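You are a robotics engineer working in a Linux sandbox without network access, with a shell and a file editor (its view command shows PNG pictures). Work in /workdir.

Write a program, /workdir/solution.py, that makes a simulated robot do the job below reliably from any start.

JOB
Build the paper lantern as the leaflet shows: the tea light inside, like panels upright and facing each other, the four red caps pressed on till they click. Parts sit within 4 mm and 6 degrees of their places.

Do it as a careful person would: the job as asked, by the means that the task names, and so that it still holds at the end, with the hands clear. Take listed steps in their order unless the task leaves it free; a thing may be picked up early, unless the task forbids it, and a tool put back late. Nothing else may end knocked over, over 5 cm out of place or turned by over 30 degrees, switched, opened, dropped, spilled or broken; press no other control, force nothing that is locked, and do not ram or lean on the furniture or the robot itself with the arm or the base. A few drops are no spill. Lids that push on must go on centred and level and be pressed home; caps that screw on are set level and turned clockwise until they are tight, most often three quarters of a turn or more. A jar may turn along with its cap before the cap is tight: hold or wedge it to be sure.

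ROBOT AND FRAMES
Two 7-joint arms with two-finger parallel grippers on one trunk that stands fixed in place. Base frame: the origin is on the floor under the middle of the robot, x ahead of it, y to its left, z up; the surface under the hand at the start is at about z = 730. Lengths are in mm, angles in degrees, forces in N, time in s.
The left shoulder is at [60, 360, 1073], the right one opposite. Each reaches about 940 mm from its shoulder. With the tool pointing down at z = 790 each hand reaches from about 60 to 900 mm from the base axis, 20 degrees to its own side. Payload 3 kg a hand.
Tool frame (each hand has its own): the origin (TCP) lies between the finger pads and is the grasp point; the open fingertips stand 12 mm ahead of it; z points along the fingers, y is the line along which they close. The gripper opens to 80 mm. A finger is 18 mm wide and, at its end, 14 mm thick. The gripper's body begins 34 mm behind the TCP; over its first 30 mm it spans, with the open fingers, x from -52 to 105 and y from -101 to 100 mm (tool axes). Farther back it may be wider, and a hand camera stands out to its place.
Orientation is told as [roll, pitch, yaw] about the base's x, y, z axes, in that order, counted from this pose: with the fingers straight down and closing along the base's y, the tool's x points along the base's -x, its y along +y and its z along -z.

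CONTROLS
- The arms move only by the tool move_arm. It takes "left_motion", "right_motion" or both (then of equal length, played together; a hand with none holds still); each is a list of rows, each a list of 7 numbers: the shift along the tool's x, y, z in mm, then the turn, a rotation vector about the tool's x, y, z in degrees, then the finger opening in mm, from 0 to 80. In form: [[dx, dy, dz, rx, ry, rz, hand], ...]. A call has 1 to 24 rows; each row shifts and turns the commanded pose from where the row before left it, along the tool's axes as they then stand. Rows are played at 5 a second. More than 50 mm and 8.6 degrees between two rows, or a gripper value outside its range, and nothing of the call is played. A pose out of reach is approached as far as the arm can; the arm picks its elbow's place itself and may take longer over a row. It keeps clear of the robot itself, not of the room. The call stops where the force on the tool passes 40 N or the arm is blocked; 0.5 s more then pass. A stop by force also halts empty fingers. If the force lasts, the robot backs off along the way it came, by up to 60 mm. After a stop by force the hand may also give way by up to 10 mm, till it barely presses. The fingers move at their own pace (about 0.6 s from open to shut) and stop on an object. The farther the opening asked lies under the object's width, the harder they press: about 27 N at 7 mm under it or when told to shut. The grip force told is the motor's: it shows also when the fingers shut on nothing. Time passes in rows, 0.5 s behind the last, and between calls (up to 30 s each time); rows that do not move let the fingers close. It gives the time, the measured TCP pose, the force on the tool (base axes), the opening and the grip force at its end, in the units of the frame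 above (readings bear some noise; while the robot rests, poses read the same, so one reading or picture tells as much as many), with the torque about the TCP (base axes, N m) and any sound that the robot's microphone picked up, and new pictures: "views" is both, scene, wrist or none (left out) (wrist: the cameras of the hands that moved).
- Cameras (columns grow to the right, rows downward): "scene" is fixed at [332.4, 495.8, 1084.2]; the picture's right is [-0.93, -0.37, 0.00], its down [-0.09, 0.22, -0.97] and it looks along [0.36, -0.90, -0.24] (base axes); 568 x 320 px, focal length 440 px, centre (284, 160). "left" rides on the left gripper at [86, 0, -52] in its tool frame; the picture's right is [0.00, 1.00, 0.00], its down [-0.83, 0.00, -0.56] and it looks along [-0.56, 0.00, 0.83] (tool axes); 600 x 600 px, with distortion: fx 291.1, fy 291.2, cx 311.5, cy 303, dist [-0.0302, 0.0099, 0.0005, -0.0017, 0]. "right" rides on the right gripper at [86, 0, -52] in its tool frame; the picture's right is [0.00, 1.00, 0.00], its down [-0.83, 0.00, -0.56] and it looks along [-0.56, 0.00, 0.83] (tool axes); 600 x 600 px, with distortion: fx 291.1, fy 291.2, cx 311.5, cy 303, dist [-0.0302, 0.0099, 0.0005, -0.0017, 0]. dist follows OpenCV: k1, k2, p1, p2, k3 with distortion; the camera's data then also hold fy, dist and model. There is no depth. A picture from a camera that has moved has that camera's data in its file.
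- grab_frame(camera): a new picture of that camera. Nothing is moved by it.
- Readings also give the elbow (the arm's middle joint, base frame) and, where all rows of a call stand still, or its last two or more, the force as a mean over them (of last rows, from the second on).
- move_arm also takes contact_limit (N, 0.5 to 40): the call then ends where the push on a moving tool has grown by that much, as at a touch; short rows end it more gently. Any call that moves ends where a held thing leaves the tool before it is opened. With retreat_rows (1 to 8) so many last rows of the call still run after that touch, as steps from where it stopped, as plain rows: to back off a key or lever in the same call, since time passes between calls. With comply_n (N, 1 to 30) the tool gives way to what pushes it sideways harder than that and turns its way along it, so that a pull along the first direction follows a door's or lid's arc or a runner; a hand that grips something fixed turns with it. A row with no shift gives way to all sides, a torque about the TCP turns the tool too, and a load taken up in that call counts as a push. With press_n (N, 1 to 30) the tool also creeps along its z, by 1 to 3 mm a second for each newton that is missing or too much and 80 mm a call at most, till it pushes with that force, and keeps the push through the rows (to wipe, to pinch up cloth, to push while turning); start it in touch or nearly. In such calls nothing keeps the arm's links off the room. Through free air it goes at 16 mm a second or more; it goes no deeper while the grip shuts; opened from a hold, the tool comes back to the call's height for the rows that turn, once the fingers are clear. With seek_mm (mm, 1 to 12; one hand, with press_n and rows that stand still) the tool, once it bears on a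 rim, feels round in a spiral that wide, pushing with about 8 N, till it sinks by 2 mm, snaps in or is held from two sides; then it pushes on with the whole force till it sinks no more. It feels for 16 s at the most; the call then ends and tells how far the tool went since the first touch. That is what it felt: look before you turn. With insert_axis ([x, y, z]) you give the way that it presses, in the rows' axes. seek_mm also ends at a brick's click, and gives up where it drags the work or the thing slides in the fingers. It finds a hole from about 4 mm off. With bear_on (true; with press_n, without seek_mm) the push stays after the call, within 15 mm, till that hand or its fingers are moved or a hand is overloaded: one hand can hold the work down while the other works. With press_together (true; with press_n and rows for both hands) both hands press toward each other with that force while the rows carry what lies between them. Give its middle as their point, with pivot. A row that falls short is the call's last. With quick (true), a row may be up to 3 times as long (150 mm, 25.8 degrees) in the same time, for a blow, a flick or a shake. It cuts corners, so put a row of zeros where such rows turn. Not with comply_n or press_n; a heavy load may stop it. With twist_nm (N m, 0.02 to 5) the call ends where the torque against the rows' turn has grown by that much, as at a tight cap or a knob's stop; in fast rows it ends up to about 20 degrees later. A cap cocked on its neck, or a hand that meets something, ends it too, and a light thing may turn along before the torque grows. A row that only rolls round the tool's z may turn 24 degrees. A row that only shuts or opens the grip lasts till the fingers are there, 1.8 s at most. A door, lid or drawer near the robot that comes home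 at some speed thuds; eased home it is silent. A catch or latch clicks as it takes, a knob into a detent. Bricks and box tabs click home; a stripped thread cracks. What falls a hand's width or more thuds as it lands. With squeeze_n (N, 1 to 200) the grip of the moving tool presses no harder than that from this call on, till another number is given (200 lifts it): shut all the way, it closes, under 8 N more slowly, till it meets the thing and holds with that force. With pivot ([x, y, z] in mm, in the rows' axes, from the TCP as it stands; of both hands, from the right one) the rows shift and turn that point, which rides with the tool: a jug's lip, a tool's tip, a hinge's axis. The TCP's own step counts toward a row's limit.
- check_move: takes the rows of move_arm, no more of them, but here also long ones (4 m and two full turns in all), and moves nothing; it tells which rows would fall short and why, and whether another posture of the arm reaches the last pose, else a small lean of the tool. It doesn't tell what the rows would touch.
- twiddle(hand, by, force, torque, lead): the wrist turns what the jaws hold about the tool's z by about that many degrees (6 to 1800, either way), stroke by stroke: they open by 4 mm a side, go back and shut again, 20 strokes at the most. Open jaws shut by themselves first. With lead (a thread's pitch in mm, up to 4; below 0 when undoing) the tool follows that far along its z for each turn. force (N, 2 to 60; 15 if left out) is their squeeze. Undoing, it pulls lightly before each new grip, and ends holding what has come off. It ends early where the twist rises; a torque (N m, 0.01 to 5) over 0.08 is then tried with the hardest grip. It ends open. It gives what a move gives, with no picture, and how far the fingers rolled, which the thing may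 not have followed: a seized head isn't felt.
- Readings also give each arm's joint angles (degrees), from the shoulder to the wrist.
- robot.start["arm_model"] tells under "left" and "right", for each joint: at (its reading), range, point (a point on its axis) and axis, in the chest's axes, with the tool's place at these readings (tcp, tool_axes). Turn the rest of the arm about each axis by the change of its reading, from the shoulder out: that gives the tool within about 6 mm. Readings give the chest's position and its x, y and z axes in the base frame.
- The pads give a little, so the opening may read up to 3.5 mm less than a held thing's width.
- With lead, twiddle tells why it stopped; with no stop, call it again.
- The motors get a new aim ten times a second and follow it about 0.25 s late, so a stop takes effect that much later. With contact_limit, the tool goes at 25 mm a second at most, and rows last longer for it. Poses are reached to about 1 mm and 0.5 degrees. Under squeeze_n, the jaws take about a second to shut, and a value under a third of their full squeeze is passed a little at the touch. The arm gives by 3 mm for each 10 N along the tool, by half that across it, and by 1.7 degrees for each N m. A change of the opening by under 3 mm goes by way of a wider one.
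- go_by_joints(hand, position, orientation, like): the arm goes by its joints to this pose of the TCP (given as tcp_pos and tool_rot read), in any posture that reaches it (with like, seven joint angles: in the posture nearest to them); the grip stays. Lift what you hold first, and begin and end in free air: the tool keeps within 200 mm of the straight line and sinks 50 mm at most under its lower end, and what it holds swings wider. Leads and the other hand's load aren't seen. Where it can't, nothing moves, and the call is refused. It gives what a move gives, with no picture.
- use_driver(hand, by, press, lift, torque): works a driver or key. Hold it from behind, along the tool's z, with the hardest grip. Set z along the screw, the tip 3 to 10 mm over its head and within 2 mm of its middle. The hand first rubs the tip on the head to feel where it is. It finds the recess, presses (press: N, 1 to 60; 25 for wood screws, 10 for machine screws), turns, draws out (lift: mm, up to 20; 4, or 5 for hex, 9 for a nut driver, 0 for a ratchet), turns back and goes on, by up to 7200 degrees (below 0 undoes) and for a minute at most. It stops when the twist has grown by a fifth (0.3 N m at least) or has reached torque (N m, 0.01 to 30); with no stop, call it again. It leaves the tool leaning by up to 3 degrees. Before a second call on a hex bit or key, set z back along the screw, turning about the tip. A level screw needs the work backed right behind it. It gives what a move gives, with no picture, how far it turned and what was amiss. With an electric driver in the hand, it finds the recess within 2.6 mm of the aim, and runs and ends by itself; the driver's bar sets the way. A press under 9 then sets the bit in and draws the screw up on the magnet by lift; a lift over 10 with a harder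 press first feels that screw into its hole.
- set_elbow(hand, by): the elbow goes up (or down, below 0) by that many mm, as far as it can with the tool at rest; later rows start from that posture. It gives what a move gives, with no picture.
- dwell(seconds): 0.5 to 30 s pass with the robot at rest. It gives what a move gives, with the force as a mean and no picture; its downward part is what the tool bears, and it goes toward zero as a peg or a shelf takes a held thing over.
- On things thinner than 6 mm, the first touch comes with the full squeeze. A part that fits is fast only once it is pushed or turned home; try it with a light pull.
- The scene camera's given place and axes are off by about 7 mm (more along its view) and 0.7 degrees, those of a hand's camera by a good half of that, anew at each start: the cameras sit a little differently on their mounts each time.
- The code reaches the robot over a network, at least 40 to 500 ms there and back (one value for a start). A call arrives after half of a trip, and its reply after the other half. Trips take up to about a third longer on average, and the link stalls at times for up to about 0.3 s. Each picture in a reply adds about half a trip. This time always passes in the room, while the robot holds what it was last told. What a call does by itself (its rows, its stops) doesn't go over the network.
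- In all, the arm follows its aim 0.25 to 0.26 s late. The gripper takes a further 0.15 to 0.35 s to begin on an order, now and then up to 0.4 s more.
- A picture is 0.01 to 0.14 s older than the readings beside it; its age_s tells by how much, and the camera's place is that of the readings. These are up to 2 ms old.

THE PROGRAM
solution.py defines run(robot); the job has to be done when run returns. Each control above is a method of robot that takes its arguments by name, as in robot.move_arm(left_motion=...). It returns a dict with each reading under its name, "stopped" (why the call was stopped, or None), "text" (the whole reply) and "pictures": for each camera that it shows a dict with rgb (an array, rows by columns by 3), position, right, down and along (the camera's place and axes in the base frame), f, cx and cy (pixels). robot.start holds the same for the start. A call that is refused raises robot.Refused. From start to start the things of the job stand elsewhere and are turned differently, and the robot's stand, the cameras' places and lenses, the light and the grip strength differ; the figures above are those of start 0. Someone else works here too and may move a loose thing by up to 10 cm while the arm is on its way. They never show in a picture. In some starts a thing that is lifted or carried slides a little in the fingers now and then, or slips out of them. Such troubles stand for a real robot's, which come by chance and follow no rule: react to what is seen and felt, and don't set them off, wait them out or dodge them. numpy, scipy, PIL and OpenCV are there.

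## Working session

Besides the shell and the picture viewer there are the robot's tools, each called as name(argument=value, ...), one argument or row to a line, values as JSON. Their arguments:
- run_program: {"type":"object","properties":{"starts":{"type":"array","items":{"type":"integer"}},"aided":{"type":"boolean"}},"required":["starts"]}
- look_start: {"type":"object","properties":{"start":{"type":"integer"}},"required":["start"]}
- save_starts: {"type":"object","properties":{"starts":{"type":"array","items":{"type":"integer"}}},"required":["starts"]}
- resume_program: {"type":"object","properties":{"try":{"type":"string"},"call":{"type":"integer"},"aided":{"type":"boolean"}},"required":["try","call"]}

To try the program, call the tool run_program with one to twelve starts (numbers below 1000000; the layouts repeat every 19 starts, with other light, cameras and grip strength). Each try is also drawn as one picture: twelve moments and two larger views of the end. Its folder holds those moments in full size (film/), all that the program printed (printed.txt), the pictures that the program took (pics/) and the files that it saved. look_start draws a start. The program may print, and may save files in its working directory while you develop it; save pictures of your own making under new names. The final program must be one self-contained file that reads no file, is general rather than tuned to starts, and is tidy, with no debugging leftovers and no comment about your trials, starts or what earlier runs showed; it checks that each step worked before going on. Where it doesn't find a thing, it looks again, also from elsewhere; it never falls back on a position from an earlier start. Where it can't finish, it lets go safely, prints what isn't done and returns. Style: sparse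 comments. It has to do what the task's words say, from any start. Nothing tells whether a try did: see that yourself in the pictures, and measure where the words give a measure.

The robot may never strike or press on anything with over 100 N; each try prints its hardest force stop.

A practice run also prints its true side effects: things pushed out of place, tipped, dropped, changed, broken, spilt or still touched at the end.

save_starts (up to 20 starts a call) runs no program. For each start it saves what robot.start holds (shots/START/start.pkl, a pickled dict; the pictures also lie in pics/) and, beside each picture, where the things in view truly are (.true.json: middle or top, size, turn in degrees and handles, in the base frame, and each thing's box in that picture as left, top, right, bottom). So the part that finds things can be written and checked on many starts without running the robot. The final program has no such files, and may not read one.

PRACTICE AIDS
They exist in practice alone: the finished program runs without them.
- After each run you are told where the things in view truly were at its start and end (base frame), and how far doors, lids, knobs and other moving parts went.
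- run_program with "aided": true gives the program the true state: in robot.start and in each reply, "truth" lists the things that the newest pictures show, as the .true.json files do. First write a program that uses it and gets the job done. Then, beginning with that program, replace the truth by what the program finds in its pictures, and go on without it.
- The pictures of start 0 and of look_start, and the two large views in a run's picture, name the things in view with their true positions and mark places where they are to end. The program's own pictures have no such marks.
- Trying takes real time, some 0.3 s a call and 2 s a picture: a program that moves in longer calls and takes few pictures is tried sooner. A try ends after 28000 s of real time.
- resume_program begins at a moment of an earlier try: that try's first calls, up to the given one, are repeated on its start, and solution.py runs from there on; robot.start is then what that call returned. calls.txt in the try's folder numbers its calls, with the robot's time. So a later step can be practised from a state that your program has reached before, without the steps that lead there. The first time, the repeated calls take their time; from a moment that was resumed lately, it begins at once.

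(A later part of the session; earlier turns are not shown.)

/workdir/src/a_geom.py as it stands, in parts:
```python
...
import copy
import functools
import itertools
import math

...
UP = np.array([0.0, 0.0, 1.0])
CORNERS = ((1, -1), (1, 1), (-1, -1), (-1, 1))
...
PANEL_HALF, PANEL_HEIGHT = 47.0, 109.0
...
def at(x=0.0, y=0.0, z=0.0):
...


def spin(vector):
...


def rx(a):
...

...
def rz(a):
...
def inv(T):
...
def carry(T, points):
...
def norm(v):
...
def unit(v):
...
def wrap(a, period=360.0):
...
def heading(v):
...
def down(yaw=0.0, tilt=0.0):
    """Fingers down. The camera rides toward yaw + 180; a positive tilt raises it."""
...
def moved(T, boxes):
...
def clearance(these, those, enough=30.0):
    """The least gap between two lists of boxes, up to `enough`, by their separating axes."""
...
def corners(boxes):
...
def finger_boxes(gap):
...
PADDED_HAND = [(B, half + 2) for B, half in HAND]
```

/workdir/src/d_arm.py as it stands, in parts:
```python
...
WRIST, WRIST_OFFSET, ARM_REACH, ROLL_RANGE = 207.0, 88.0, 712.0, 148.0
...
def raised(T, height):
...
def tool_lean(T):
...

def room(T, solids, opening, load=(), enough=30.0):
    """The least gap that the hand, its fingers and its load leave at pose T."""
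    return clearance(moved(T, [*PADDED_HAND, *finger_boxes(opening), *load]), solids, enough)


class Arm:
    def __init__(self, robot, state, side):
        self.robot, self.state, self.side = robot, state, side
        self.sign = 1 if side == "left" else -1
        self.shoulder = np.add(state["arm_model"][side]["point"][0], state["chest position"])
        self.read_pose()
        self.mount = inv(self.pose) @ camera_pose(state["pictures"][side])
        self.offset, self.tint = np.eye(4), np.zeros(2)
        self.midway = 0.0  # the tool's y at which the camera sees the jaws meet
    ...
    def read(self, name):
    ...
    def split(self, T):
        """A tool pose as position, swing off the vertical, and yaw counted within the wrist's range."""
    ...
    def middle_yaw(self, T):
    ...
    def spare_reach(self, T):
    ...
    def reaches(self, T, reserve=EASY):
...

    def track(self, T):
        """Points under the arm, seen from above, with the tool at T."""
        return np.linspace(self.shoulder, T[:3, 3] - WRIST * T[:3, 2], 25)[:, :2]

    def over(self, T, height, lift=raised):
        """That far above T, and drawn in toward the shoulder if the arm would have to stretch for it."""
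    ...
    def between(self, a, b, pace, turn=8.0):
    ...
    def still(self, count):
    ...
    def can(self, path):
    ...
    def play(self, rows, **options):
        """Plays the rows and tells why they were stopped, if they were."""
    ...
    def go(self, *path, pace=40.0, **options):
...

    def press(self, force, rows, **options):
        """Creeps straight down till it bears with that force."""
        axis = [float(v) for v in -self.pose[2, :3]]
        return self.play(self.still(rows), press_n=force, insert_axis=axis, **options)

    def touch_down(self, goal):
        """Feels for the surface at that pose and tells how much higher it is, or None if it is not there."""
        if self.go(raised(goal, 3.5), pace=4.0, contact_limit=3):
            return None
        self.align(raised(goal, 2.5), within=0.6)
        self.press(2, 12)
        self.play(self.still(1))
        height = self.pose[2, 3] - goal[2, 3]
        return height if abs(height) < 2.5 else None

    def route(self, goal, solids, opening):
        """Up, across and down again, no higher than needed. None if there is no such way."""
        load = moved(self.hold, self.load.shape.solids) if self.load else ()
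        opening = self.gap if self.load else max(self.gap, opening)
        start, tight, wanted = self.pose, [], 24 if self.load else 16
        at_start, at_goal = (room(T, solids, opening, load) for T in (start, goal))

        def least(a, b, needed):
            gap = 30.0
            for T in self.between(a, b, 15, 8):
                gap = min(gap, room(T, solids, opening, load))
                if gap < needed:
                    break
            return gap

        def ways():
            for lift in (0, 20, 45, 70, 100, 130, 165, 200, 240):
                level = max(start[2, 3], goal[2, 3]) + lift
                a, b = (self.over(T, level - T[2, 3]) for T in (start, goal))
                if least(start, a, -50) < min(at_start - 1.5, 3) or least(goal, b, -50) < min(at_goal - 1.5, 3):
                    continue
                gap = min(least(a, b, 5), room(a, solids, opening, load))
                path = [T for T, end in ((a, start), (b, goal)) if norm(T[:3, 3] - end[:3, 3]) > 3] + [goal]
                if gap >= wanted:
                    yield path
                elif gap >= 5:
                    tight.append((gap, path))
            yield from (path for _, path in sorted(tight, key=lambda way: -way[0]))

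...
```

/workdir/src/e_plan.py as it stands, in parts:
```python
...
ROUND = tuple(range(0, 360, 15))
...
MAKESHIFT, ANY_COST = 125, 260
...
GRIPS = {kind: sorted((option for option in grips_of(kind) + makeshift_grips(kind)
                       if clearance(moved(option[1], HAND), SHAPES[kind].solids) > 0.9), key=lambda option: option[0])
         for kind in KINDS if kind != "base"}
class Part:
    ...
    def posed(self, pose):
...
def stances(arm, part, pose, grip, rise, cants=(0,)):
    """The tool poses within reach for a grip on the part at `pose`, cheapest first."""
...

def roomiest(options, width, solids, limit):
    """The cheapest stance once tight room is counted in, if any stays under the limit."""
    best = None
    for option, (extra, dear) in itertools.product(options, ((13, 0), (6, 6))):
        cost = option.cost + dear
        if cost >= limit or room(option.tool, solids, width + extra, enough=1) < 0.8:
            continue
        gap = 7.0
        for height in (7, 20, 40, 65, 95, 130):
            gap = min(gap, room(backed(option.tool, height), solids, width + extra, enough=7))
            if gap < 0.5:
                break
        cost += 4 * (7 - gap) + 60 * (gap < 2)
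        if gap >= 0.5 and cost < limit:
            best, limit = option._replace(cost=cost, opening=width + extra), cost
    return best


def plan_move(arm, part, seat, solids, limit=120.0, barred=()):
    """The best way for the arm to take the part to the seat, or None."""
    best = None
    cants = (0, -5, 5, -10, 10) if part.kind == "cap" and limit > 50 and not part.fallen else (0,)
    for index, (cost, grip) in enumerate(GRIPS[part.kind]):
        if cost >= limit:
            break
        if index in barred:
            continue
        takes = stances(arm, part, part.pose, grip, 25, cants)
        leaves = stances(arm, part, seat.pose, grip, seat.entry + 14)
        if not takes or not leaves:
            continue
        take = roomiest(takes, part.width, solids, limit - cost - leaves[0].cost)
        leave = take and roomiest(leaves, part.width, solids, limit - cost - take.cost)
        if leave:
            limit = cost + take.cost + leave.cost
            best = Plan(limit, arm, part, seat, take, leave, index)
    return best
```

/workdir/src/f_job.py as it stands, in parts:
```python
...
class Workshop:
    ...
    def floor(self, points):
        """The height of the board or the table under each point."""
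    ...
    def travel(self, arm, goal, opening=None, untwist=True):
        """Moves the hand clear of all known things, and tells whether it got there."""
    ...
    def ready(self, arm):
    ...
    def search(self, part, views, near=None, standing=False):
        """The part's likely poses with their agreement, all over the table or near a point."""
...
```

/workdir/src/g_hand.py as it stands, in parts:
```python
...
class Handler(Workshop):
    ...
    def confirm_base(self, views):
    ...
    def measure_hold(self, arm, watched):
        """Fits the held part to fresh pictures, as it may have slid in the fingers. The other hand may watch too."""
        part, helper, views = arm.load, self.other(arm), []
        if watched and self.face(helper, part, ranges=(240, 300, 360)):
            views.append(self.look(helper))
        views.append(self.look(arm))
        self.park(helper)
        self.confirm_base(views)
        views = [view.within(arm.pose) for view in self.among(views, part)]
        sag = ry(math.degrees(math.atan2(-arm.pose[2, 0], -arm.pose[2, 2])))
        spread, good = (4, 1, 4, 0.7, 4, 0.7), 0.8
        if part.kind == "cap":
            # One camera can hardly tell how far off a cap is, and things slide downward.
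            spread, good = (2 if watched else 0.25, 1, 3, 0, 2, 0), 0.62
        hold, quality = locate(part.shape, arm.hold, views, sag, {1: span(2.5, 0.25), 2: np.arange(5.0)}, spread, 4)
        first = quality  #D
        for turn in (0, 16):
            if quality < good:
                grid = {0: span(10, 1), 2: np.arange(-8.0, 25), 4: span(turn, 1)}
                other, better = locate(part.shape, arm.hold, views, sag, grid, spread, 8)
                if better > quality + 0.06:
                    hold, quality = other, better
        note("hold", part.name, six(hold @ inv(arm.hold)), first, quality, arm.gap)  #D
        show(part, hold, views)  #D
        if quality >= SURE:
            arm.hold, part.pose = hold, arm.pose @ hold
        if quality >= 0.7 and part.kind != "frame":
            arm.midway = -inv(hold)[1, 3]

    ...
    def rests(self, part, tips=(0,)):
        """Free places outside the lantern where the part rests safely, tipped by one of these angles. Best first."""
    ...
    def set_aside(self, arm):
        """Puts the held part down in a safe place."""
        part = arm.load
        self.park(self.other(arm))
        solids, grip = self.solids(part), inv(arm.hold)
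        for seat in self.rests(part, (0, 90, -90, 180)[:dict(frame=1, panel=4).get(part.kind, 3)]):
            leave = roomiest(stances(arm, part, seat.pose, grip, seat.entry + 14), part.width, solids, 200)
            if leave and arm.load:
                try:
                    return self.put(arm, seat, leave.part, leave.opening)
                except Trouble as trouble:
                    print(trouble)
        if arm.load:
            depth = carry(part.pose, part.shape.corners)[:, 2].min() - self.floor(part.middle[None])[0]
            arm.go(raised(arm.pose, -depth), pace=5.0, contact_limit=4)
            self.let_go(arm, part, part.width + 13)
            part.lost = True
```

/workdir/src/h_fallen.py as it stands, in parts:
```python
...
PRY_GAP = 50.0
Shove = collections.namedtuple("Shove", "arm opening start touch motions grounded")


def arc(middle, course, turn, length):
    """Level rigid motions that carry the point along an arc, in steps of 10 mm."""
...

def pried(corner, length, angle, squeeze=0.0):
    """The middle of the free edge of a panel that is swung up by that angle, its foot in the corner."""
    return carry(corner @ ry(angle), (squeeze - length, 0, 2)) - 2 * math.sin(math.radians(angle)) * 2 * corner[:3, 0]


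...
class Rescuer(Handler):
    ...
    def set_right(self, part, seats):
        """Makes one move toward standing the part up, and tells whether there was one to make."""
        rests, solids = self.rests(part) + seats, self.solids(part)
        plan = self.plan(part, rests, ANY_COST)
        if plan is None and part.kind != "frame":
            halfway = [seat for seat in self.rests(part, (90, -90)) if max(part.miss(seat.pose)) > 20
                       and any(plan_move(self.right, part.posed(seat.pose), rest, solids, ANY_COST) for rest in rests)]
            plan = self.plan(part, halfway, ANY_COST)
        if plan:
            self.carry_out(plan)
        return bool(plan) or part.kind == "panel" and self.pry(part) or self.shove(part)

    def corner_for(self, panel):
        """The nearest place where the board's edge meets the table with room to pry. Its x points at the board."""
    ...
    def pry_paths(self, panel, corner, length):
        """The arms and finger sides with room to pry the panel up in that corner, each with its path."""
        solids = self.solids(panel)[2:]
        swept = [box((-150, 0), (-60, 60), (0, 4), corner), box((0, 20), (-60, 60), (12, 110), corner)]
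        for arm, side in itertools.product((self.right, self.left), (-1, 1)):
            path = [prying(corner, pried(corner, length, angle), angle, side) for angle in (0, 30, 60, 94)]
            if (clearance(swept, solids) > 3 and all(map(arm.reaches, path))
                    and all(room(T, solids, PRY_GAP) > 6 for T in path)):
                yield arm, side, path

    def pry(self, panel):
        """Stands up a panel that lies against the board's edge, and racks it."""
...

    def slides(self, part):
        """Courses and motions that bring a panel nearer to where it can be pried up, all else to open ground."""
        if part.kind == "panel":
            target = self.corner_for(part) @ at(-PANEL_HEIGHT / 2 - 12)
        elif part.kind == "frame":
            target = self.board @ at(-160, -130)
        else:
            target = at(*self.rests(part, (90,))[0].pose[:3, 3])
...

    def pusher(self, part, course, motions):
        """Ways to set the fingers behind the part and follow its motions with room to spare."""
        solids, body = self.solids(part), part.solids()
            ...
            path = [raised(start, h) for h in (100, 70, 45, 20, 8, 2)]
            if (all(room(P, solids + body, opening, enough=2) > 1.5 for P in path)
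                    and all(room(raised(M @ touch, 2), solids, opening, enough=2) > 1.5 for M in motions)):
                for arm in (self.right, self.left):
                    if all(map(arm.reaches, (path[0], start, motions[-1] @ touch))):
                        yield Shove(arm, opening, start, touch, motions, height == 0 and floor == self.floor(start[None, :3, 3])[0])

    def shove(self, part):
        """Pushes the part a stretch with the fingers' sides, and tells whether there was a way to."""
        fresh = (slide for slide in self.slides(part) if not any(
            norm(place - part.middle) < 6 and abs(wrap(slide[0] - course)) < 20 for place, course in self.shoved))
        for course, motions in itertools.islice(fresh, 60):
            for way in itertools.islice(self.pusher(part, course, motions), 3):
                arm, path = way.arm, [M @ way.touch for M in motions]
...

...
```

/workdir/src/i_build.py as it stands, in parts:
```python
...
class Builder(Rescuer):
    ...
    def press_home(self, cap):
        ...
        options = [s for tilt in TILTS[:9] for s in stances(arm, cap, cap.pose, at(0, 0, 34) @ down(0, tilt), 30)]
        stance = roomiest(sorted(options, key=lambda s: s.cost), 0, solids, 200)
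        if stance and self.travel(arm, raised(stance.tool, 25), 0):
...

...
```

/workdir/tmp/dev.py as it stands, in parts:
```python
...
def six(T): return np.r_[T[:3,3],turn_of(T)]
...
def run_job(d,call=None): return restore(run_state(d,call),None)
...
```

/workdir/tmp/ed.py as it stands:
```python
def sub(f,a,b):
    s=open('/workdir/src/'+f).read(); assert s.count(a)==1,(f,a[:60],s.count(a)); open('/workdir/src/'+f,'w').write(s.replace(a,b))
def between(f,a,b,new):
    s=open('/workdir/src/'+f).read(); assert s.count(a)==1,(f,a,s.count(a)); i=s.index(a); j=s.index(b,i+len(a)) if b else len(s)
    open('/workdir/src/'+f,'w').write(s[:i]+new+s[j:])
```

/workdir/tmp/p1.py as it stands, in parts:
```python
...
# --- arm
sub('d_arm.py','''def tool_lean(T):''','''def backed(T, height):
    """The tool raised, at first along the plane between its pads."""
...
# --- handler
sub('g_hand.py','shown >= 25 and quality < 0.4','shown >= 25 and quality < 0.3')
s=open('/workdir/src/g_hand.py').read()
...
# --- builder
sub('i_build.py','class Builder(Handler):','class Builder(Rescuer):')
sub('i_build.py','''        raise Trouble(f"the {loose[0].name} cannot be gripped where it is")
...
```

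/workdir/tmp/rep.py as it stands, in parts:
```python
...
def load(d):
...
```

View /workdir/tmp/a.png

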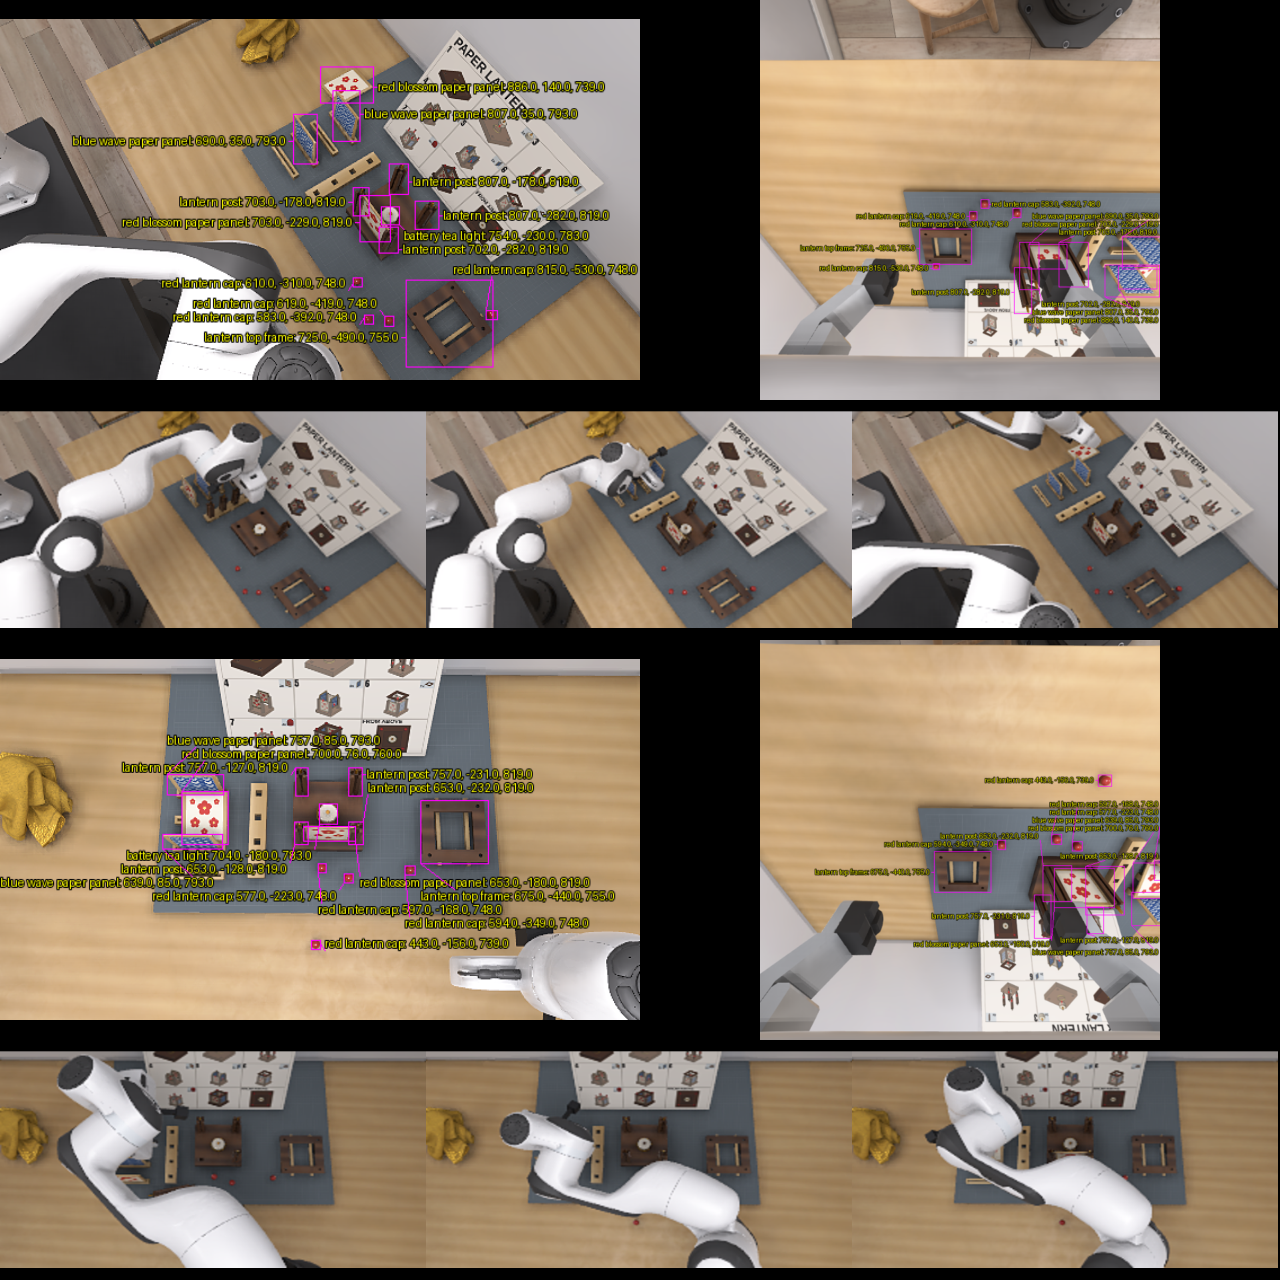

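```bash
cd /workdir && grep -v -e "check:" -e "hardest press" runs/029_start36/log.txt | sed -n '/^404 /,$p' | grep -v -e " cover " -e refit -e aligned | cut -c1-150 | head -50; grep -l "base is not where" runs/*/log.txt
```

```text
404 778s PICK post right 1.24 (648.7 -34.8 855.3 0.3 -0.1 0.9) 33 (756.9 -231.4 860.9 0.0 -0.0 0.0)
418 818s gripped 19.50 [0.40 -0.20 -0.10]
422 824s base seen 0.26 108
422 824s TROUBLE the base is not where it was
425 828s base seen 0.23 81
428 830s base seen 0.20 79
431 833s base seen 0.12 81
443 856s search base (697.7 -185.5 761.9) (0.0 0.0 1.0) 0.95 [[0.95 0] [0.95 0] [0.95 0] [0.95 0] [0.95 0]]
452 871s search post (753.1 -34.7 813.8) (0.0 -0.0 1.0) 0.81 [[0.81 0] [0.76 180] [0.76 180] [0.65 180] [0.64 180]]
453 871s PICK post right 1.05 (753.1 -34.8 854.8 0.1 0.0 -0.1) 33 (750.6 -236.5 860.9 0.0 -0.0 1.1)
462 906s gripped 19.70 [-0.50 0.40 0.10]
466 911s base seen 0.93 106
466 911s hold post (-0.9 0.0 0.2 -0.4 0.2 0.0) 0.86 0.86 19.70
475 922s sunk (0.5 -0.3 2.7 0.1 -0.5 0.0) [1.70 0.70 0.50]
476 925s sunk (0.6 -0.2 -0.0 0.1 -0.4 0.1) [0.80 0.70 5.10]
479 929s LEFT post (-0.3 -0.3 -0.4 0.0 0.2 -0.2) True
482 948s SHOVE post right 255.00 4 0 (796.3 -75.8 766.8 -3.9 -14.5 -15.0) False
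484 952s pushed 0 (1.6 33.5 -0.1 0.5 0.1 -0.5)
496 974s search post (785.7 -136.8 749.1) (0.4 -0.9 -0.0) 0.82 [[0.82 90] [0.82 90] [0.82 90] [0.82 90] [0.82 90]]
499 985s SHOVE post right 300.00 2 0 (746.0 -68.1 767.8 -26.0 -15.0 120.0) False
501 990s pushed 0 (0.5 0.2 -1.2 -0.4 -0.0 0.1)
513 1014s search post (789.8 -140.9 749.0) (0.4 -0.9 0.0) 0.81 [[0.81 90] [0.81 90] [0.81 90] [0.81 90] [0.81 90]]
516 1037s SHOVE post right 270.00 4 0 (789.8 -74.9 759.8 -0.0 -15.0 -0.0) False
518 1042s pushed 0 (-1.0 14.4 -0.6 0.3 -0.2 -0.1)
529 1061s search post (782.4 -153.5 749.4) (0.2 -1.0 -0.0) 0.80 [[0.80 90] [0.68 90] [0.60 90] [0.59 87] [0.53 86]]
533 1078s SHOVE post right 285.00 2 0 (759.2 -66.7 764.9 -0.0 -0.0 -75.0) False
535 1082s pushed 0 (2.0 0.4 -0.1 -0.1 0.1 -0.1)
547 1101s search post (786.1 -169.1 750.4) (0.2 -1.0 -0.0) 0.75 [[0.75 91] [0.75 90] [0.75 90] [0.75 90] [0.74 90]]
551 1117s SHOVE post right 270.00 2 0 (786.1 -92.7 767.8 -0.0 -30.0 180.0) False
553 1121s pushed 0 (-0.8 -0.4 -1.9 -0.1 -0.1 -0.2)
564 1140s search post (785.8 -187.9 749.4) (0.2 -1.0 0.0) 0.82 [[0.82 90] [0.82 90] [0.82 90] [0.82 90] [0.82 90]]
567 1153s SHOVE post right 270.00 2 0 (785.8 -95.0 750.9 -0.0 -0.0 -0.0) True
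572 1163s pushed 0.41 (0.1 0.1 0.8 -0.1 0.0 -0.0)
585 1188s search post (788.1 -193.2 749.4) (0.3 -1.0 -0.0) 0.78 [[0.78 90] [0.78 90] [0.78 90] [0.78 90] [0.78 90]]
586 1188s PICK post right 1.58 (596.8 -35.1 855.0 0.5 0.1 0.5) 33 (748.7 -132.5 860.9 0.0 -0.0 1.1)
596 1224s gripped 20.00 [-0.10 0.50 0.50]
600 1229s base seen 0.14 89
600 1229s TROUBLE the base is not where it was
603 1232s base seen 0.25 60
606 1235s base seen 0.27 60
609 1238s base seen 0.19 55
612 1241s base seen 0.15 59
624 1259s search base (692.9 -188.0 767.9) (0.0 0.0 -1.0) 0.94 [[0.94 180] [0.94 180] [0.94 180] [0.94 180] [0.94 180]]
633 1274s search post (753.0 -34.3 814.0) (0.0 -0.0 1.0) 0.84 [[0.84 0] [0.84 0] [0.84 0] [0.81 180] [0.81 180]]
634 1274s PICK post right 1.25 (753.0 -34.3 855.0 0.1 0.1 0.5) 33 (742.8 -134.0 860.9 0.0 -0.0 2.3)
649 1309s gripped 19.50 [0.10 -1.00 0.00]
653 1314s base seen 0.74 92
653 1314s hold post (-0.4 -0.0 -0.1 -0.2 0.6 -0.2) 0.89 0.89 19.50
660 1323s sunk (-0.1 -0.2 4.5 -0.3 -0.1 0.2) [-0.70 0.00 0.00]
661 1326s sunk (0.2 -0.2 -0.3 -0.3 0.1 0.3) [-1.00 -0.30 4.50]
runs/009_start21/log.txt
runs/029_start36/log.txt
```

```bash
cd /workdir && python3 - <<'E'
import sys,glob,cv2,numpy as np; sys.path.insert(0,'/workdir/tmp')
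from rep import load
R=load('/workdir/runs/029_start39')
print(R[0][2]['arm_model']['left']['axis'],R[0][2]['arm_model']['left']['range'])
fs=[sorted(glob.glob('/workdir/runs/029_start39/film/*.png'))[i] for i in (0,2,4)]+[sorted(glob.glob('/workdir/runs/029_start31/film/*.png'))[i] for i in (2,8,9)]
ims=[cv2.resize(cv2.imread(f),(480,270)) for f in fs]
cv2.imwrite('/workdir/tmp/a.png',np.vstack([np.hstack(ims[:3]),np.hstack(ims[3:])]))
E
```

```text
[[0.0, 0.0, -1.0], [0.3547, 0.935, 0.0], [-0.0193, 0.0073, -0.9998], [0.4436, 0.8962, -0.002], [-0.7634, 0.379, 0.523], [0.4447, 0.8957, 0.0], [0.0, 0.0, 1.0]] [[-164.0, 164.0], [-99.0, 99.0], [-164.0, 164.0], [6.0, 174.0], [-164.0, 164.0], [-33.0, 179.0], [-209.0, 119.0]]
```

View /workdir/tmp/a.png

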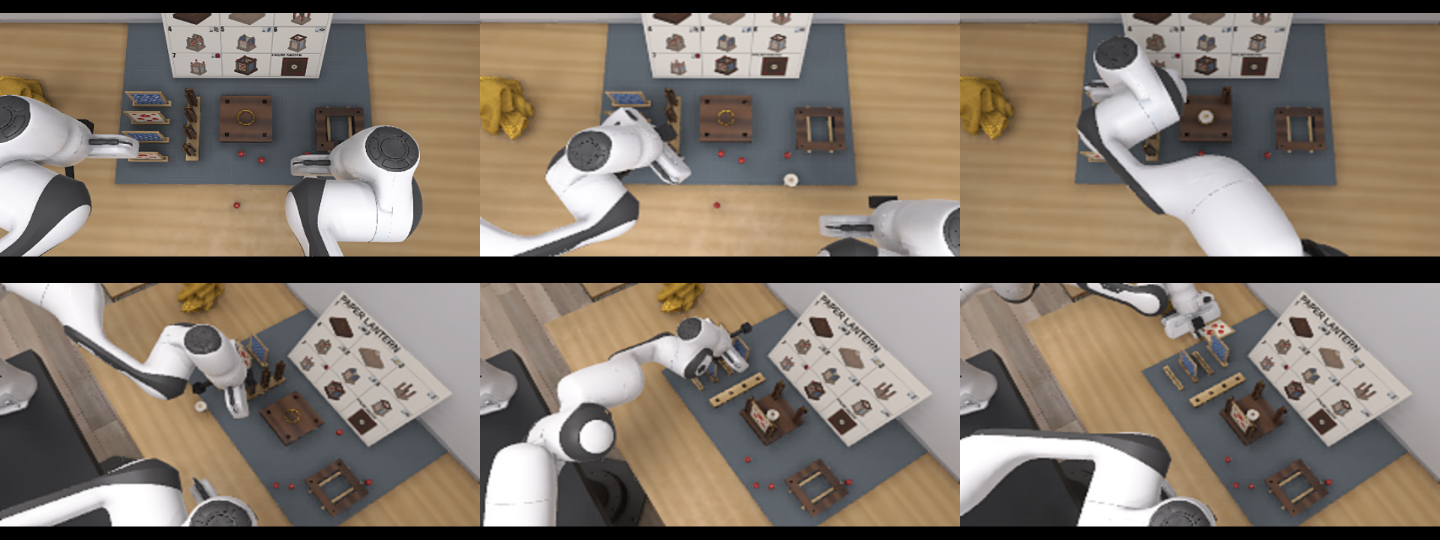

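```bash
cd /workdir && cp -r src tmp/src_031 && python3 - <<'E'
import sys,re; sys.path.insert(0,'tmp')
from ed import *
between('d_arm.py','def room(T, solids','class Arm:','')
sub('d_arm.py','''    def track(self, T):''','''    def wrist(self, T):
        """The wrist's housing with the tool at T. It bulges toward the other arm."""
        flange = T[:3, 3] - WRIST * T[:3, 2]
        axis = unit(np.cross(T[:3, 2], flange - self.shoulder))
        back = unit(np.cross(axis, UP))
        B = at(*flange + WRIST_OFFSET * np.cross(T[:3, 2], axis) + 20 * back + 35 * self.sign * axis)
        B[:3, :3] = np.c_[back, axis, np.cross(back, axis)]
        return B, np.array([60.0, 90.0, 54.0])

    def room(self, T, solids, opening, load=(), enough=30.0):
        """The least gap that the wrist, the hand and its load leave at pose T."""
        return clearance([self.wrist(T), *moved(T, [*PADDED_HAND, *finger_boxes(opening), *load])], solids, enough)

    def track(self, T):''')
s=open('src/d_arm.py').read()
s=s.replace('(room(T, solids, opening, load) for','(self.room(T, solids, opening, load) for').replace('min(gap, room(T,','min(gap, self.room(T,').replace('5), room(a,','5), self.room(a,')
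open('src/d_arm.py','w').write(s)
s=open('src/e_plan.py').read()
s=s.replace('def roomiest(options','def roomiest(arm, options').replace(' room(',' arm.room(').replace('roomiest(takes','roomiest(arm, takes').replace('roomiest(leaves','roomiest(arm, leaves')
open('src/e_plan.py','w').write(s)
s=open('src/f_job.py').read(); s=s.replace(' room(',' arm.room('); open('src/f_job.py','w').write(s)
sub('g_hand.py','roomiest(stances(','roomiest(arm, stances(')
sub('g_hand.py','''        self.confirm_base(views)
''','''        if not self.base.lost:
            self.confirm_base(views)
''')
sub('i_build.py','roomiest(sorted(','roomiest(arm, sorted(')
sub('a_geom.py','import functools\n','import functools\nimport heapq\n')
sub('h_fallen.py','all(room(T, solids, PRY_GAP)','all(arm.room(T, solids, PRY_GAP)')
sub('h_fallen.py','''Shove = collections.namedtuple("Shove", "arm opening start touch motions grounded")
''','''Shove = collections.namedtuple("Shove", "arm opening start touch motions grounded")
Hold = collections.namedtuple("Hold", "arm opening tool")
''')
sub('h_fallen.py','''def pried(corner''','''def fingerholds(part):
    """Openings and tool poses that set the fingertips on the wood of a part that lies flat, so that they can turn it."""
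    axes, half = part.pose[:3, :3], np.abs(corners(part.shape.solids[:1]) - part.shape.middle).max(0)
    up = np.abs(axes[2]).argmax()
    if part.turns == ROUND or half[up] > 10 or abs(axes[2, up]) < 0.85:
        return
    normal = axes[:, up] * np.sign(axes[2, up])
    for tilt, (across, along), side in itertools.product(
            (0, 20, -20), itertools.permutations(np.delete(range(3), up)), (1, -1)):
        face = at(*part.middle + half[up] * normal)
        face[:3, :3] = np.c_[side * axes[:, across], np.cross(normal, side * axes[:, across]), normal]
        x, y = half[across] - 7, half[along] - 7
        spots = [(min(80, 2 * y - 10), k * x, 0) for k in (0, 1, -1) if y > 20]
        for opening, *spot in spots + [(0, i * x, j * y) for i, j in CORNERS]:
            yield opening, face @ at(*spot) @ down(0, tilt) @ at(9 * np.sign(tilt), 0, -12)


def pried(corner''')
sub('h_fallen.py','''self.pry(part) or self.shove(part)''','''self.pry(part) or self.drag(part) or self.shove(part, 0)''')
between('h_fallen.py','''    def slides(self, part):''','''    def pusher(''','''    def aim(self, part):
        """Where the part is to be slid: a panel to where it can be pried up, all else to open ground.
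        Also gives the turn that squares a panel, and whether only its last push to the edge is left."""
        if part.kind == "frame":
            return self.board @ at(-160, -130), 0, False
        if part.kind != "panel":
            return at(*self.rests(part, (90,))[0].pose[:3, 3]), 0, False
        target = self.corner_for(part) @ at(-PANEL_HEIGHT / 2 - 12)
        askew = wrap(heading(target[:3, 0]) - heading(part.pose[:3, 2]), 90) * (abs(part.pose[2, 1]) > 0.85)
        x, y, _ = carry(inv(target), part.middle)
        return target, askew, part.top < target[2, 3] + 8 and abs(askew) < 8 and abs(y) < 10 and x < 30

    def tried(self, place, angle):
        return any(norm(place - before) < 6 and abs(wrap(angle - course)) < 20 for before, course in self.shoved)

    def way_out(self, part, target, askew, holds):
        """Level motions round all obstacles toward the target, as far as the part needs to go. A best-first search."""
        solids, body = self.solids(part), part.solids()
        groups = ((solids[:1], 1), (solids[2:], 7))
        needed = [min(clearance(body, things, enough), 2) - 0.7 for things, enough in groups]
        pinches = [s.tool for _, grip in GRIPS[part.kind] for s in stances(self.right, part, part.pose, grip, 25)
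                   if tool_lean(s.tool) < 14 and self.right.room(s.tool, solids[:2], part.width + 13, enough=1) > 0.8]

        def left_to_go(x, y, turn):
            return norm((target[:3, 3] - part.middle)[:2] - (x, y)) + 1.7 * abs(askew - turn) * (part.kind == "panel")

        def fits(hold, M):
            T = M @ hold.tool
            return hold.arm.reaches(T) and hold.arm.room(raised(T, 2), solids, hold.opening, enough=2) > 1.5

        def grippable(M):
            return any(all(self.right.room(raised(M @ T, h), solids[2:], part.width + 13, enough=7) > 6 for h in (0, 50, 100))
                       for T in pinches[::1 + len(pinches) // 12])

        queue, seen, order = [(0, 0, 0, (0, 0, 0), [], holds[0])], set(), itertools.count(1)
        best, least = [], left_to_go(0, 0, 0) - 15
        while queue and len(seen) < 4000 and least > 8:
            _, _, cost, node, way, before = heapq.heappop(queue)
            if node in seen:
                continue
            seen.add(node)
            M = at(*part.middle + (*node[:2], 0)) @ rz(node[2]) @ at(*-part.middle)
            gaps = [clearance(moved(M, body), things, enough) for things, enough in groups]
            hold = np.greater(gaps, needed).all() and next((h for h in (before, *holds) if fits(h, M)), None)
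            if not hold:
                continue
            way, cost = way + [M], cost + 2 * (7 - gaps[1]) + 30 * (hold is not before)
            if len(way) > 1 and gaps[1] > 2 and grippable(M):
                best = way
                break
            if left_to_go(*node) < least:
                best, least = way, left_to_go(*node)
            for x, y, turn in itertools.product((0, -10, 10), (0, -10, 10), (0, -6, 6)):
                if x or y:
                    new, dearer = (node[0] + x, node[1] + y, node[2] + turn), cost + math.hypot(x, y) + 0.5 * abs(turn)
                    heapq.heappush(queue, (dearer + 2.5 * left_to_go(*new), next(order), dearer, new, way, hold))
        note("way", len(seen), len(best), least, len(holds), len(pinches))  #D
        legs = [(hold, list(itertools.takewhile(lambda M: fits(hold, M), best))) for hold in holds]
        return sorted((leg for leg in legs if len(leg[1]) > 1), key=lambda leg: -len(leg[1]))

    def drag(self, part):
        """Presses on a flat part and draws it a stretch along, and tells whether there was a way to."""
        solids, (target, askew, there) = self.solids(part), self.aim(part)
        holds = [Hold(arm, opening, T) for opening, T in fingerholds(part) for arm in (self.right, self.left)
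                 if arm.reaches(T) and not self.tried(T[:3, 3], heading(T[:3, 0]))
                 and all(arm.room(raised(T, h), solids, opening, enough=2) > 1.5 for h in (2, 20, 45, 70, 100))]
        if there or not holds:
            return False
        level = np.abs(part.pose[2, :3]).max() > 0.998
        for (arm, opening, T), motions in self.way_out(part, target, askew, holds[::1 + len(holds) // 30])[:4]:
            path = [M @ T for M in motions[1:21 if level else 8]]
            self.ready(arm)
            if arm.can([raised(T, 25), T, *path[::-3][::-1]]) and self.travel(arm, raised(T, 25), opening):
                note("DRAG", part.name, arm.side, opening, arm.split(T), arm.split(path[-1]))  #D
                self.shoved.append((T[:3, 3], heading(T[:3, 0])))
                arm.go(raised(T, 3), pace=4.0, contact_limit=3)
                arm.press(5, 12)
                start = arm.pose
                arm.press(5, arm.rows(path, 4.0, 2.5, 0, T), contact_limit=8)
                note("dragged", six(inv(path[-1]) @ arm.pose), arm.read("wrist_force"))  #D
                part.pose, part.lost = arm.pose @ inv(start) @ part.pose, True
                arm.go(arm.over(arm.pose, 40), pace=10.0)
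                return True
        return False

    def slides(self, part, least):
        """Free courses and motions that bring the part nearer to its aim, or lose no more than -`least`."""
        target, askew, there = self.aim(part)
        ahead, near = heading(target[:3, 0]), carry(inv(target), part.middle)[0] < 125
        flat = part.kind == "panel" and abs(part.pose[2, 1]) > 0.85

        def left_to_go(middle, turn):
            return norm((target[:3, 3] - middle)[:2]) + 2.5 * abs(askew - turn) * near

        if there:
            gap = PANEL_HEIGHT / 2 + 12 - carry(inv(target) @ part.pose, part.shape.corners)[:, 0].max()
            yield ahead, arc(part.middle, ahead, 0, gap + 14)
        courses = [(ahead + angle, 0) for angle in range(0, 360, 15)]
        courses += [(ahead - askew + angle, askew) for angle in range(0, 360, 90) if flat]
        options = []
        for (course, turn), length in itertools.product(courses, (20, 40, 60, 80, 110, 140)):
            motions = arc(part.middle, course, turn, length)
            gain = left_to_go(part.middle, 0) - left_to_go(carry(motions[-1], part.middle), turn)
            slant = abs(wrap(course - ahead + askew, 90)) * flat
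            if length > 1.1 * abs(turn):
                options.append((gain - 0.1 * length - 0.4 * slant, course, motions))
        solids = self.solids(part)
        sunk = min(clearance(part.solids(), solids), 0) - 1
        for worth, course, motions in sorted(options, key=lambda option: -option[0]):
            if worth > least and all(clearance(moved(M, part.solids()), solids, 1) > sunk for M in motions):
                yield course, motions

''')
between('h_fallen.py','''            if (all(room(P, solids + body''','''        for course, motions in itertools.islice(fresh''','''            for arm in (self.right, self.left):
                if (all(map(arm.reaches, (path[0], start, motions[-1] @ touch)))
                        and all(arm.room(P, solids + body, opening, enough=2) > 1.5 for P in path)
                        and all(arm.room(raised(M @ touch, 2), solids, opening, enough=2) > 1.5 for M in motions)):
                    yield Shove(arm, opening, start, touch, motions, height == 0 and floor == self.floor(start[None, :3, 3])[0])

    def shove(self, part, least=-45):
        """Pushes the part a stretch with the fingers' sides, and tells whether there was a way to."""
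        fresh = (slide for slide in self.slides(part, least) if not self.tried(part.middle, slide[0]))
''')
between('d_arm.py','''    def press(self, force, rows''','''    def touch_down''','''    def press(self, force, rows, **options):
        """Creeps straight down till it bears with that force, during the rows or that many still ones."""
        rows = self.still(rows) if isinstance(rows, int) else rows
        for i in range(0, len(rows), 24):
            axis = [float(v) for v in -self.pose[2, :3]]
            if self.play(rows[i:i + 24], press_n=force, insert_axis=axis, **options):
                return

''')
E
grep -n "arm.press(\|self.press(" src/*.py | cut -c1-120; grep -n "[ (]room(" src/*.py
cat > tmp/t23.py <<'E'
exec(open('/workdir/tmp/dev.py').read())
def note(*a):
    if a[0] in('way',): print('   ',*[np.round(x,1) if not isinstance(x,(str,list)) else x for x in a])
def offline(job):
    job.ready=lambda arm:None; job.park=lambda *a:None
    return job
def plan_drag(job,part):
    solids,(target,askew,there)=job.solids(part),job.aim(part)
    holds=[Hold(arm,o,T) for o,T in fingerholds(part) for arm in (job.right,job.left) if arm.reaches(T) and all(arm.room(raised(T,h),solids,o,enough=2)>1.5 for h in (2,20,45,70,100))]
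    if there: return 'there'
    if not holds: return 'no hold'
    legs=job.way_out(part,target,askew,holds[::1+len(holds)//30])
    return legs[0] if legs else 'no way'
def rollout(job,part,verbose=True):
    for k in range(8):
        solids=job.solids(part)
        if part.kind!='panel' and any(plan_move(job.right,part,s,solids,ANY_COST) for s in job.rests(part,(90,-90))+job.rests(part)): return 'grippable',k
        t=time.time(); leg=plan_drag(job,part)
        if isinstance(leg,str): return leg,k
        hold,ms=leg; level=np.abs(part.pose[2,:3]).max()>0.998
        ms=ms[:21 if level else 8]; part.pose=ms[-1]@part.pose
        pts=carry(part.pose,part.shape.corners)
        if not level and clearance(part.solids(),solids[2:])>2.5 or level:
            up=np.abs(part.pose[2,:3]).argmax(); n=part.pose[:3,up]*np.sign(part.pose[2,up]); m=part.middle
            part.pose=at(*m)@spin(np.degrees(np.cross(n,UP)))@at(*-m)@part.pose
            pts=carry(part.pose,part.shape.corners)
            if clearance(part.solids(),solids[2:])>1: part.pose=raised(part.pose,job.floor(pts).max()-pts[:,2].min())
        if verbose: print('  ',hold.arm.side,hold.opening,round(tool_lean(hold.tool)),len(ms),carry(inv(job.board),part.middle).round(),round(heading(part.pose[:3,2])),'%.1fs'%(time.time()-t))
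    return 'long',k
if __name__=='__main__':
  for d,call,pose in (('029_start33',126,None),('029_start33',287,None),('029_start36',330,None),('029_start36',600,None),('029_start31',440,None),('029_start39',386,None),('029_start28',0,None)):
    if not call: continue
    job=offline(run_job('runs/'+d,call))
    part=next(p for p in job.parts if p.seat is None and p.fallen)
    print(d,call,part.name,carry(inv(job.board),part.middle).round(),round(heading(part.pose[:3,2])))
    print('  =>',rollout(job,part))
E
python3 tmp/t23.py
```

```text
src/d_arm.py:210:        self.press(2, 12)
src/g_hand.py:124:            arm.press(5, 10)
src/g_hand.py:135:            arm.press(8, 10, seek_mm=4)
src/g_hand.py:172:                arm.press(force, 6)
src/g_hand.py:174:        arm.press(2, 5)
src/h_fallen.py:210:                arm.press(5, 12)
src/h_fallen.py:212:                arm.press(5, arm.rows(path, 4.0, 2.5, 0, T), contact_limit=8)
src/d_arm.py:97:    def room(self, T, solids, opening, load=(), enough=30.0):
029_start33 126 post [  3.  82. -16.] -179
    way 521 16 257.7 5 16
   right 0 19 8 [-67.  92. -16.] -179 0.7s
    way 271 9 252.8 3 16
   right 0 20 9 [-147.  112.  -16.] 169 0.4s
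  => ('grippable', 2)
029_start33 287 post [  5.  85. -16.] 180
    way 370 16 258.2 14 16
   right 0 0 16 [-145.  105.  -16.] 168 0.7s
  => ('grippable', 1)
029_start36 330 post [ 98.  44. -10.] -55
    way 202 24 225.5 10 16
   right 80 1 21 [  68. -136.  -16.] -103 0.2s
  => ('grippable', 1)
029_start36 600 post [ 81. -28. -16.] -79
  => ('no hold', 0)
029_start31 440 blossom panel [133. 369. -27.] 180
  => ('no hold', 0)
029_start39 386 blossom panel [ -5. 256.  -5.] 0
  => ('no hold', 0)
```

```bash
cd /workdir && python3 - <<'E'
import sys,re; sys.path.insert(0,'tmp')
from ed import *
sub('h_fallen.py','(0, 20, -20), itertools','(0, 15, -15, 30, -30, 45, -45), itertools')
E
python3 tmp/t23.py; cat > tmp/t24.py <<'E'
exec(open('/workdir/tmp/t23.py').read().split("if __name__")[0])
def note(*a): pass
rng=np.random.default_rng(int(sys.argv[1])); kind=sys.argv[2]; res=collections.Counter()
runs=[d for d in sorted(glob.glob('runs/029_*')) if d[-2:] in('28','30','34','35','38','40','29')]
for it in range(int(sys.argv[3])):
    d=runs[rng.integers(len(runs))]
    cs=[int(f[-8:-4]) for f in sorted(glob.glob(d+'/check_*.pkl'))]; rng.shuffle(cs)
    for c in cs:
        job=offline(run_job(d,c))
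        if any(p.lost or p.fallen for p in job.parts): continue
        steps=list(job.steps().values()); cur=next((s for s in steps if any(p.seat is None for p in s)),None)
        if cur and cur[0].kind==kind: break
    part=max((p for p in cur if p.seat is None),key=lambda p:norm(p.middle-job.right.shoulder))
    a=part.middle; b=job.base.pose[:3,3]
    for _ in range(500):
        m=a+(b-a)*rng.uniform(0,1.2)+rng.normal(size=3)*(50,50,0)
        T=at(*m)@rz(rng.uniform(0,360))@rx(90)@at(*-part.shape.middle); pts=carry(T,part.shape.corners)
        T=raised(T,job.floor(pts).max()-pts[:,2].min())
        if clearance(part.posed(T).solids(),job.solids(part)[2:])>0.3: break
    part.pose=T; start=carry(inv(job.board),part.middle).round(); h=round(heading(T[:3,2]))%180; t=time.time()
    r=rollout(job,part,False); res[r[0]]+=1
    if r[0] not in('grippable','there'): print(d[9:],c,job.board[:2,3].round(),start,h,r,carry(inv(job.board),part.middle).round(),round(heading(part.pose[:3,2]))%180,'%.0fs'%(time.time()-t),flush=True)
print(res)
E
(python3 tmp/t24.py 1 post 50 > tmp/o1.txt 2>&1 &) ; timeout 500 python3 tmp/t24.py 1 panel 40; cat tmp/o1.txt
```

```text
029_start33 126 post [  3.  82. -16.] -179
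    way 631 16 257.7 7 16
   right 0 1 3 [-17.  92. -16.] -179 1.0s
    way 185 0 275.8 8 16
  => ('no way', 1)
029_start33 287 post [  5.  85. -16.] 180
    way 370 16 258.2 24 16
   right 0 0 16 [-145.  105.  -16.] 168 0.8s
  => ('grippable', 1)
029_start36 330 post [ 98.  44. -10.] -55
    way 202 24 225.5 18 16
   right 80 1 21 [  68. -136.  -16.] -103 0.3s
  => ('grippable', 1)
029_start36 600 post [ 81. -28. -16.] -79
  => ('no hold', 0)
029_start31 440 blossom panel [133. 369. -27.] 180
  => ('no hold', 0)
029_start39 386 blossom panel [ -5. 256.  -5.] 0
  => ('no hold', 0)
start38 315 [ 754. -280.] [131. 288. -24.] 15 ('no hold', 0) [131. 288. -24.] 15 0s
start34 540 [ 704. -180.] [  69. -174.  -24.] 6 ('no way', 1) [-101. -174.  -24.] 0 10s
start35 228 [ 705. -280.] [ 57. 164. -24.] 40 ('no hold', 0) [ 57. 164. -24.] 40 0s
start40 350 [ 704. -179.] [  24. -140.  -24.] 74 ('no way', 1) [  -6. -140.  -24.] 92 8s
start29 405 [ 705. -180.] [ 26. 107. -24.] 146 ('no hold', 0) [ 26. 107. -24.] 146 0s
start40 183 [ 704. -179.] [-23.  -7. -24.] 82 ('no hold', 0) [-23.  -7. -24.] 82 0s
start34 584 [ 704. -180.] [  21. -154.  -24.] 61 ('no way', 1) [-109. -164.  -24.] 91 7s
start40 183 [ 704. -179.] [  -6. -141.  -24.] 75 ('no way', 1) [  -6. -141.  -24.] 87 5s
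start38 440 [ 754. -280.] [205. 315. -24.] 15 ('no hold', 0) [205. 315. -24.] 15 0s
start35 228 [ 705. -280.] [ 33.  84. -24.] 50 ('no hold', 0) [ 33.  84. -24.] 50 0s
start29 405 [ 705. -180.] [ -5. 192. -24.] 129 ('no hold', 0) [ -5. 192. -24.] 129 0s
Counter({'there': 29, 'no hold': 7, 'no way': 4})
start34 86 [ 704. -180.] [ 61.  94. -16.] 163 ('no hold', 0) [ 61.  94. -16.] 163 0s
start38 286 [ 754. -280.] [ 95.  42. -16.] 100 ('no hold', 0) [ 95.  42. -16.] 100 1s
start29 164 [ 705. -180.] [ 60. 110. -16.] 3 ('no way', 2) [-20.  99. -16.] 177 3s
start35 143 [ 705. -280.] [ 86. 191. -16.] 94 ('no hold', 0) [ 86. 191. -16.] 94 1s
start38 236 [ 754. -280.] [ 46. 102. -16.] 172 ('long', 7) [ 56.  92. -16.] 178 7s
start29 196 [ 705. -180.] [110. 147. -16.] 87 ('no hold', 0) [110. 147. -16.] 87 0s
start40 88 [ 704. -179.] [-41. 173. -16.] 1 ('no hold', 0) [-41. 173. -16.] 1 1s
start30 71 [ 704. -179.] [-20.  97. -16.] 171 ('no way', 0) [-20.  97. -16.] 171 1s
start40 66 [ 704. -179.] [-63.  85. -16.] 8 ('no way', 0) [-63.  85. -16.] 8 1s
start34 86 [ 704. -180.] [ 50.  94. -16.] 159 ('no hold', 0) [ 50.  94. -16.] 159 0s
start38 209 [ 754. -280.] [ 90.  89. -16.] 87 ('no way', 1) [100.  29. -16.] 105 2s
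start38 209 [ 754. -280.] [ 96. 187. -16.] 108 ('no hold', 0) [ 96. 187. -16.] 108 0s
start38 209 [ 754. -280.] [ 67.  97. -16.] 163 ('no hold', 0) [ 67.  97. -16.] 163 1s
start38 186 [ 754. -280.] [ 23.  93. -16.] 10 ('no way', 0) [ 23.  93. -16.] 10 1s
Counter({'grippable': 36, 'no hold': 8, 'no way': 5, 'long': 1})
```

```bash
cd /workdir && cat > tmp/t25.py <<'E'
exec(open('/workdir/tmp/t23.py').read().split("if __name__")[0])
for d,call in (('029_start31',440),('029_start39',386),('029_start36',600)):
    job=offline(run_job('runs/'+d,call))
    part=next(p for p in job.parts if p.seat is None and p.fallen); solids=job.solids(part)
    H=list(fingerholds(part)); print(d,len(H),six(part.pose))
    out=[]
    for o,T in H:
        for arm in (job.right,job.left):
            r=[arm.room(raised(T,h),solids,o,enough=9) for h in (2,20,45,70,100)]
            out.append((min(min(r),3)+min(arm.spare_reach(T)-12,0)*.1,arm.side,o,arm.split(T).round(),round(arm.spare_reach(T)),round(arm.split(T)[5]-arm.middle_yaw(T)),np.round(r,1)))
    for x in sorted(out,key=lambda x:-x[0])[:5]: print('  ',*x[1:])
E
python3 tmp/t25.py
```

```text
029_start31 196 [940.7  139.82 738.46 -75.74 -65.46  75.04]
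   left 0 [839. 176. 748. -23.  -0.  90.] 2 148 [6.1 9.  9.  9.  9. ]
   left 0 [839. 176. 748. -23.  -0. -90.] 2 -32 [6.1 9.  9.  9.  9. ]
   left 0 [839. 180. 749. -38.  -0.  90.] 2 148 [6.1 9.  9.  9.  9. ]
   left 0 [839. 182. 746.  -8.  -0.  90.] -2 148 [4.8 4.  7.7 9.  9. ]
   left 0 [839. 182. 746.  -8.  -0. -90.] -2 -32 [4.8 9.  9.  9.  9. ]
029_start39 196 [646.82  75.41 748.55 -60.79  60.18 -74.87]
   left 0 [ 744.  116.  783.   -1.  -12. -180.] 104 -115 [-1.9 -0.6  2.4  4.3  9. ]
   right 70.0 [744.  76. 783.  -1. -12. 180.] 15 102 [-1.9 -0.6  2.5  4.4  9. ]
   left 70.0 [ 744.   76.  783.   -1.  -12. -180.] 89 -112 [-1.9 -0.6  2.5  4.4  9. ]
   right 0 [744.  36. 784.  -1. -12. 180.] 37 105 [-1.9 -0.6  2.6  4.5  9. ]
   left 0 [ 744.   36.  784.   -1.  -12. -180.] 73 -110 [-1.9 -0.6  2.6  4.5  9. ]
029_start36 154 [ 774.86 -153.89  748.41   60.78   74.28  -60.89]
   right 0 [ 793. -255.  772.   -3.   15.   11.] -1 -42 [5.6 5.6 9.  9.  9. ]
   right 0 [ 798. -254.  770.   -0.    0.   11.] 47 -42 [1.5 1.4 1.4 8.4 9. ]
   right 0 [ 787. -257.  772.   -3.   15.   11.] 5 -42 [1.6 5.7 5.9 6.2 9. ]
   right 80 [ 789. -207.  770.   -0.    0.   11.] 48 -45 [0.  0.9 1.4 8.4 9. ]
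   right 0 [ 779. -160.  770.   -0.    0.   11.] 47 -49 [-1.4  1.4  1.4  8.4  9. ]
```

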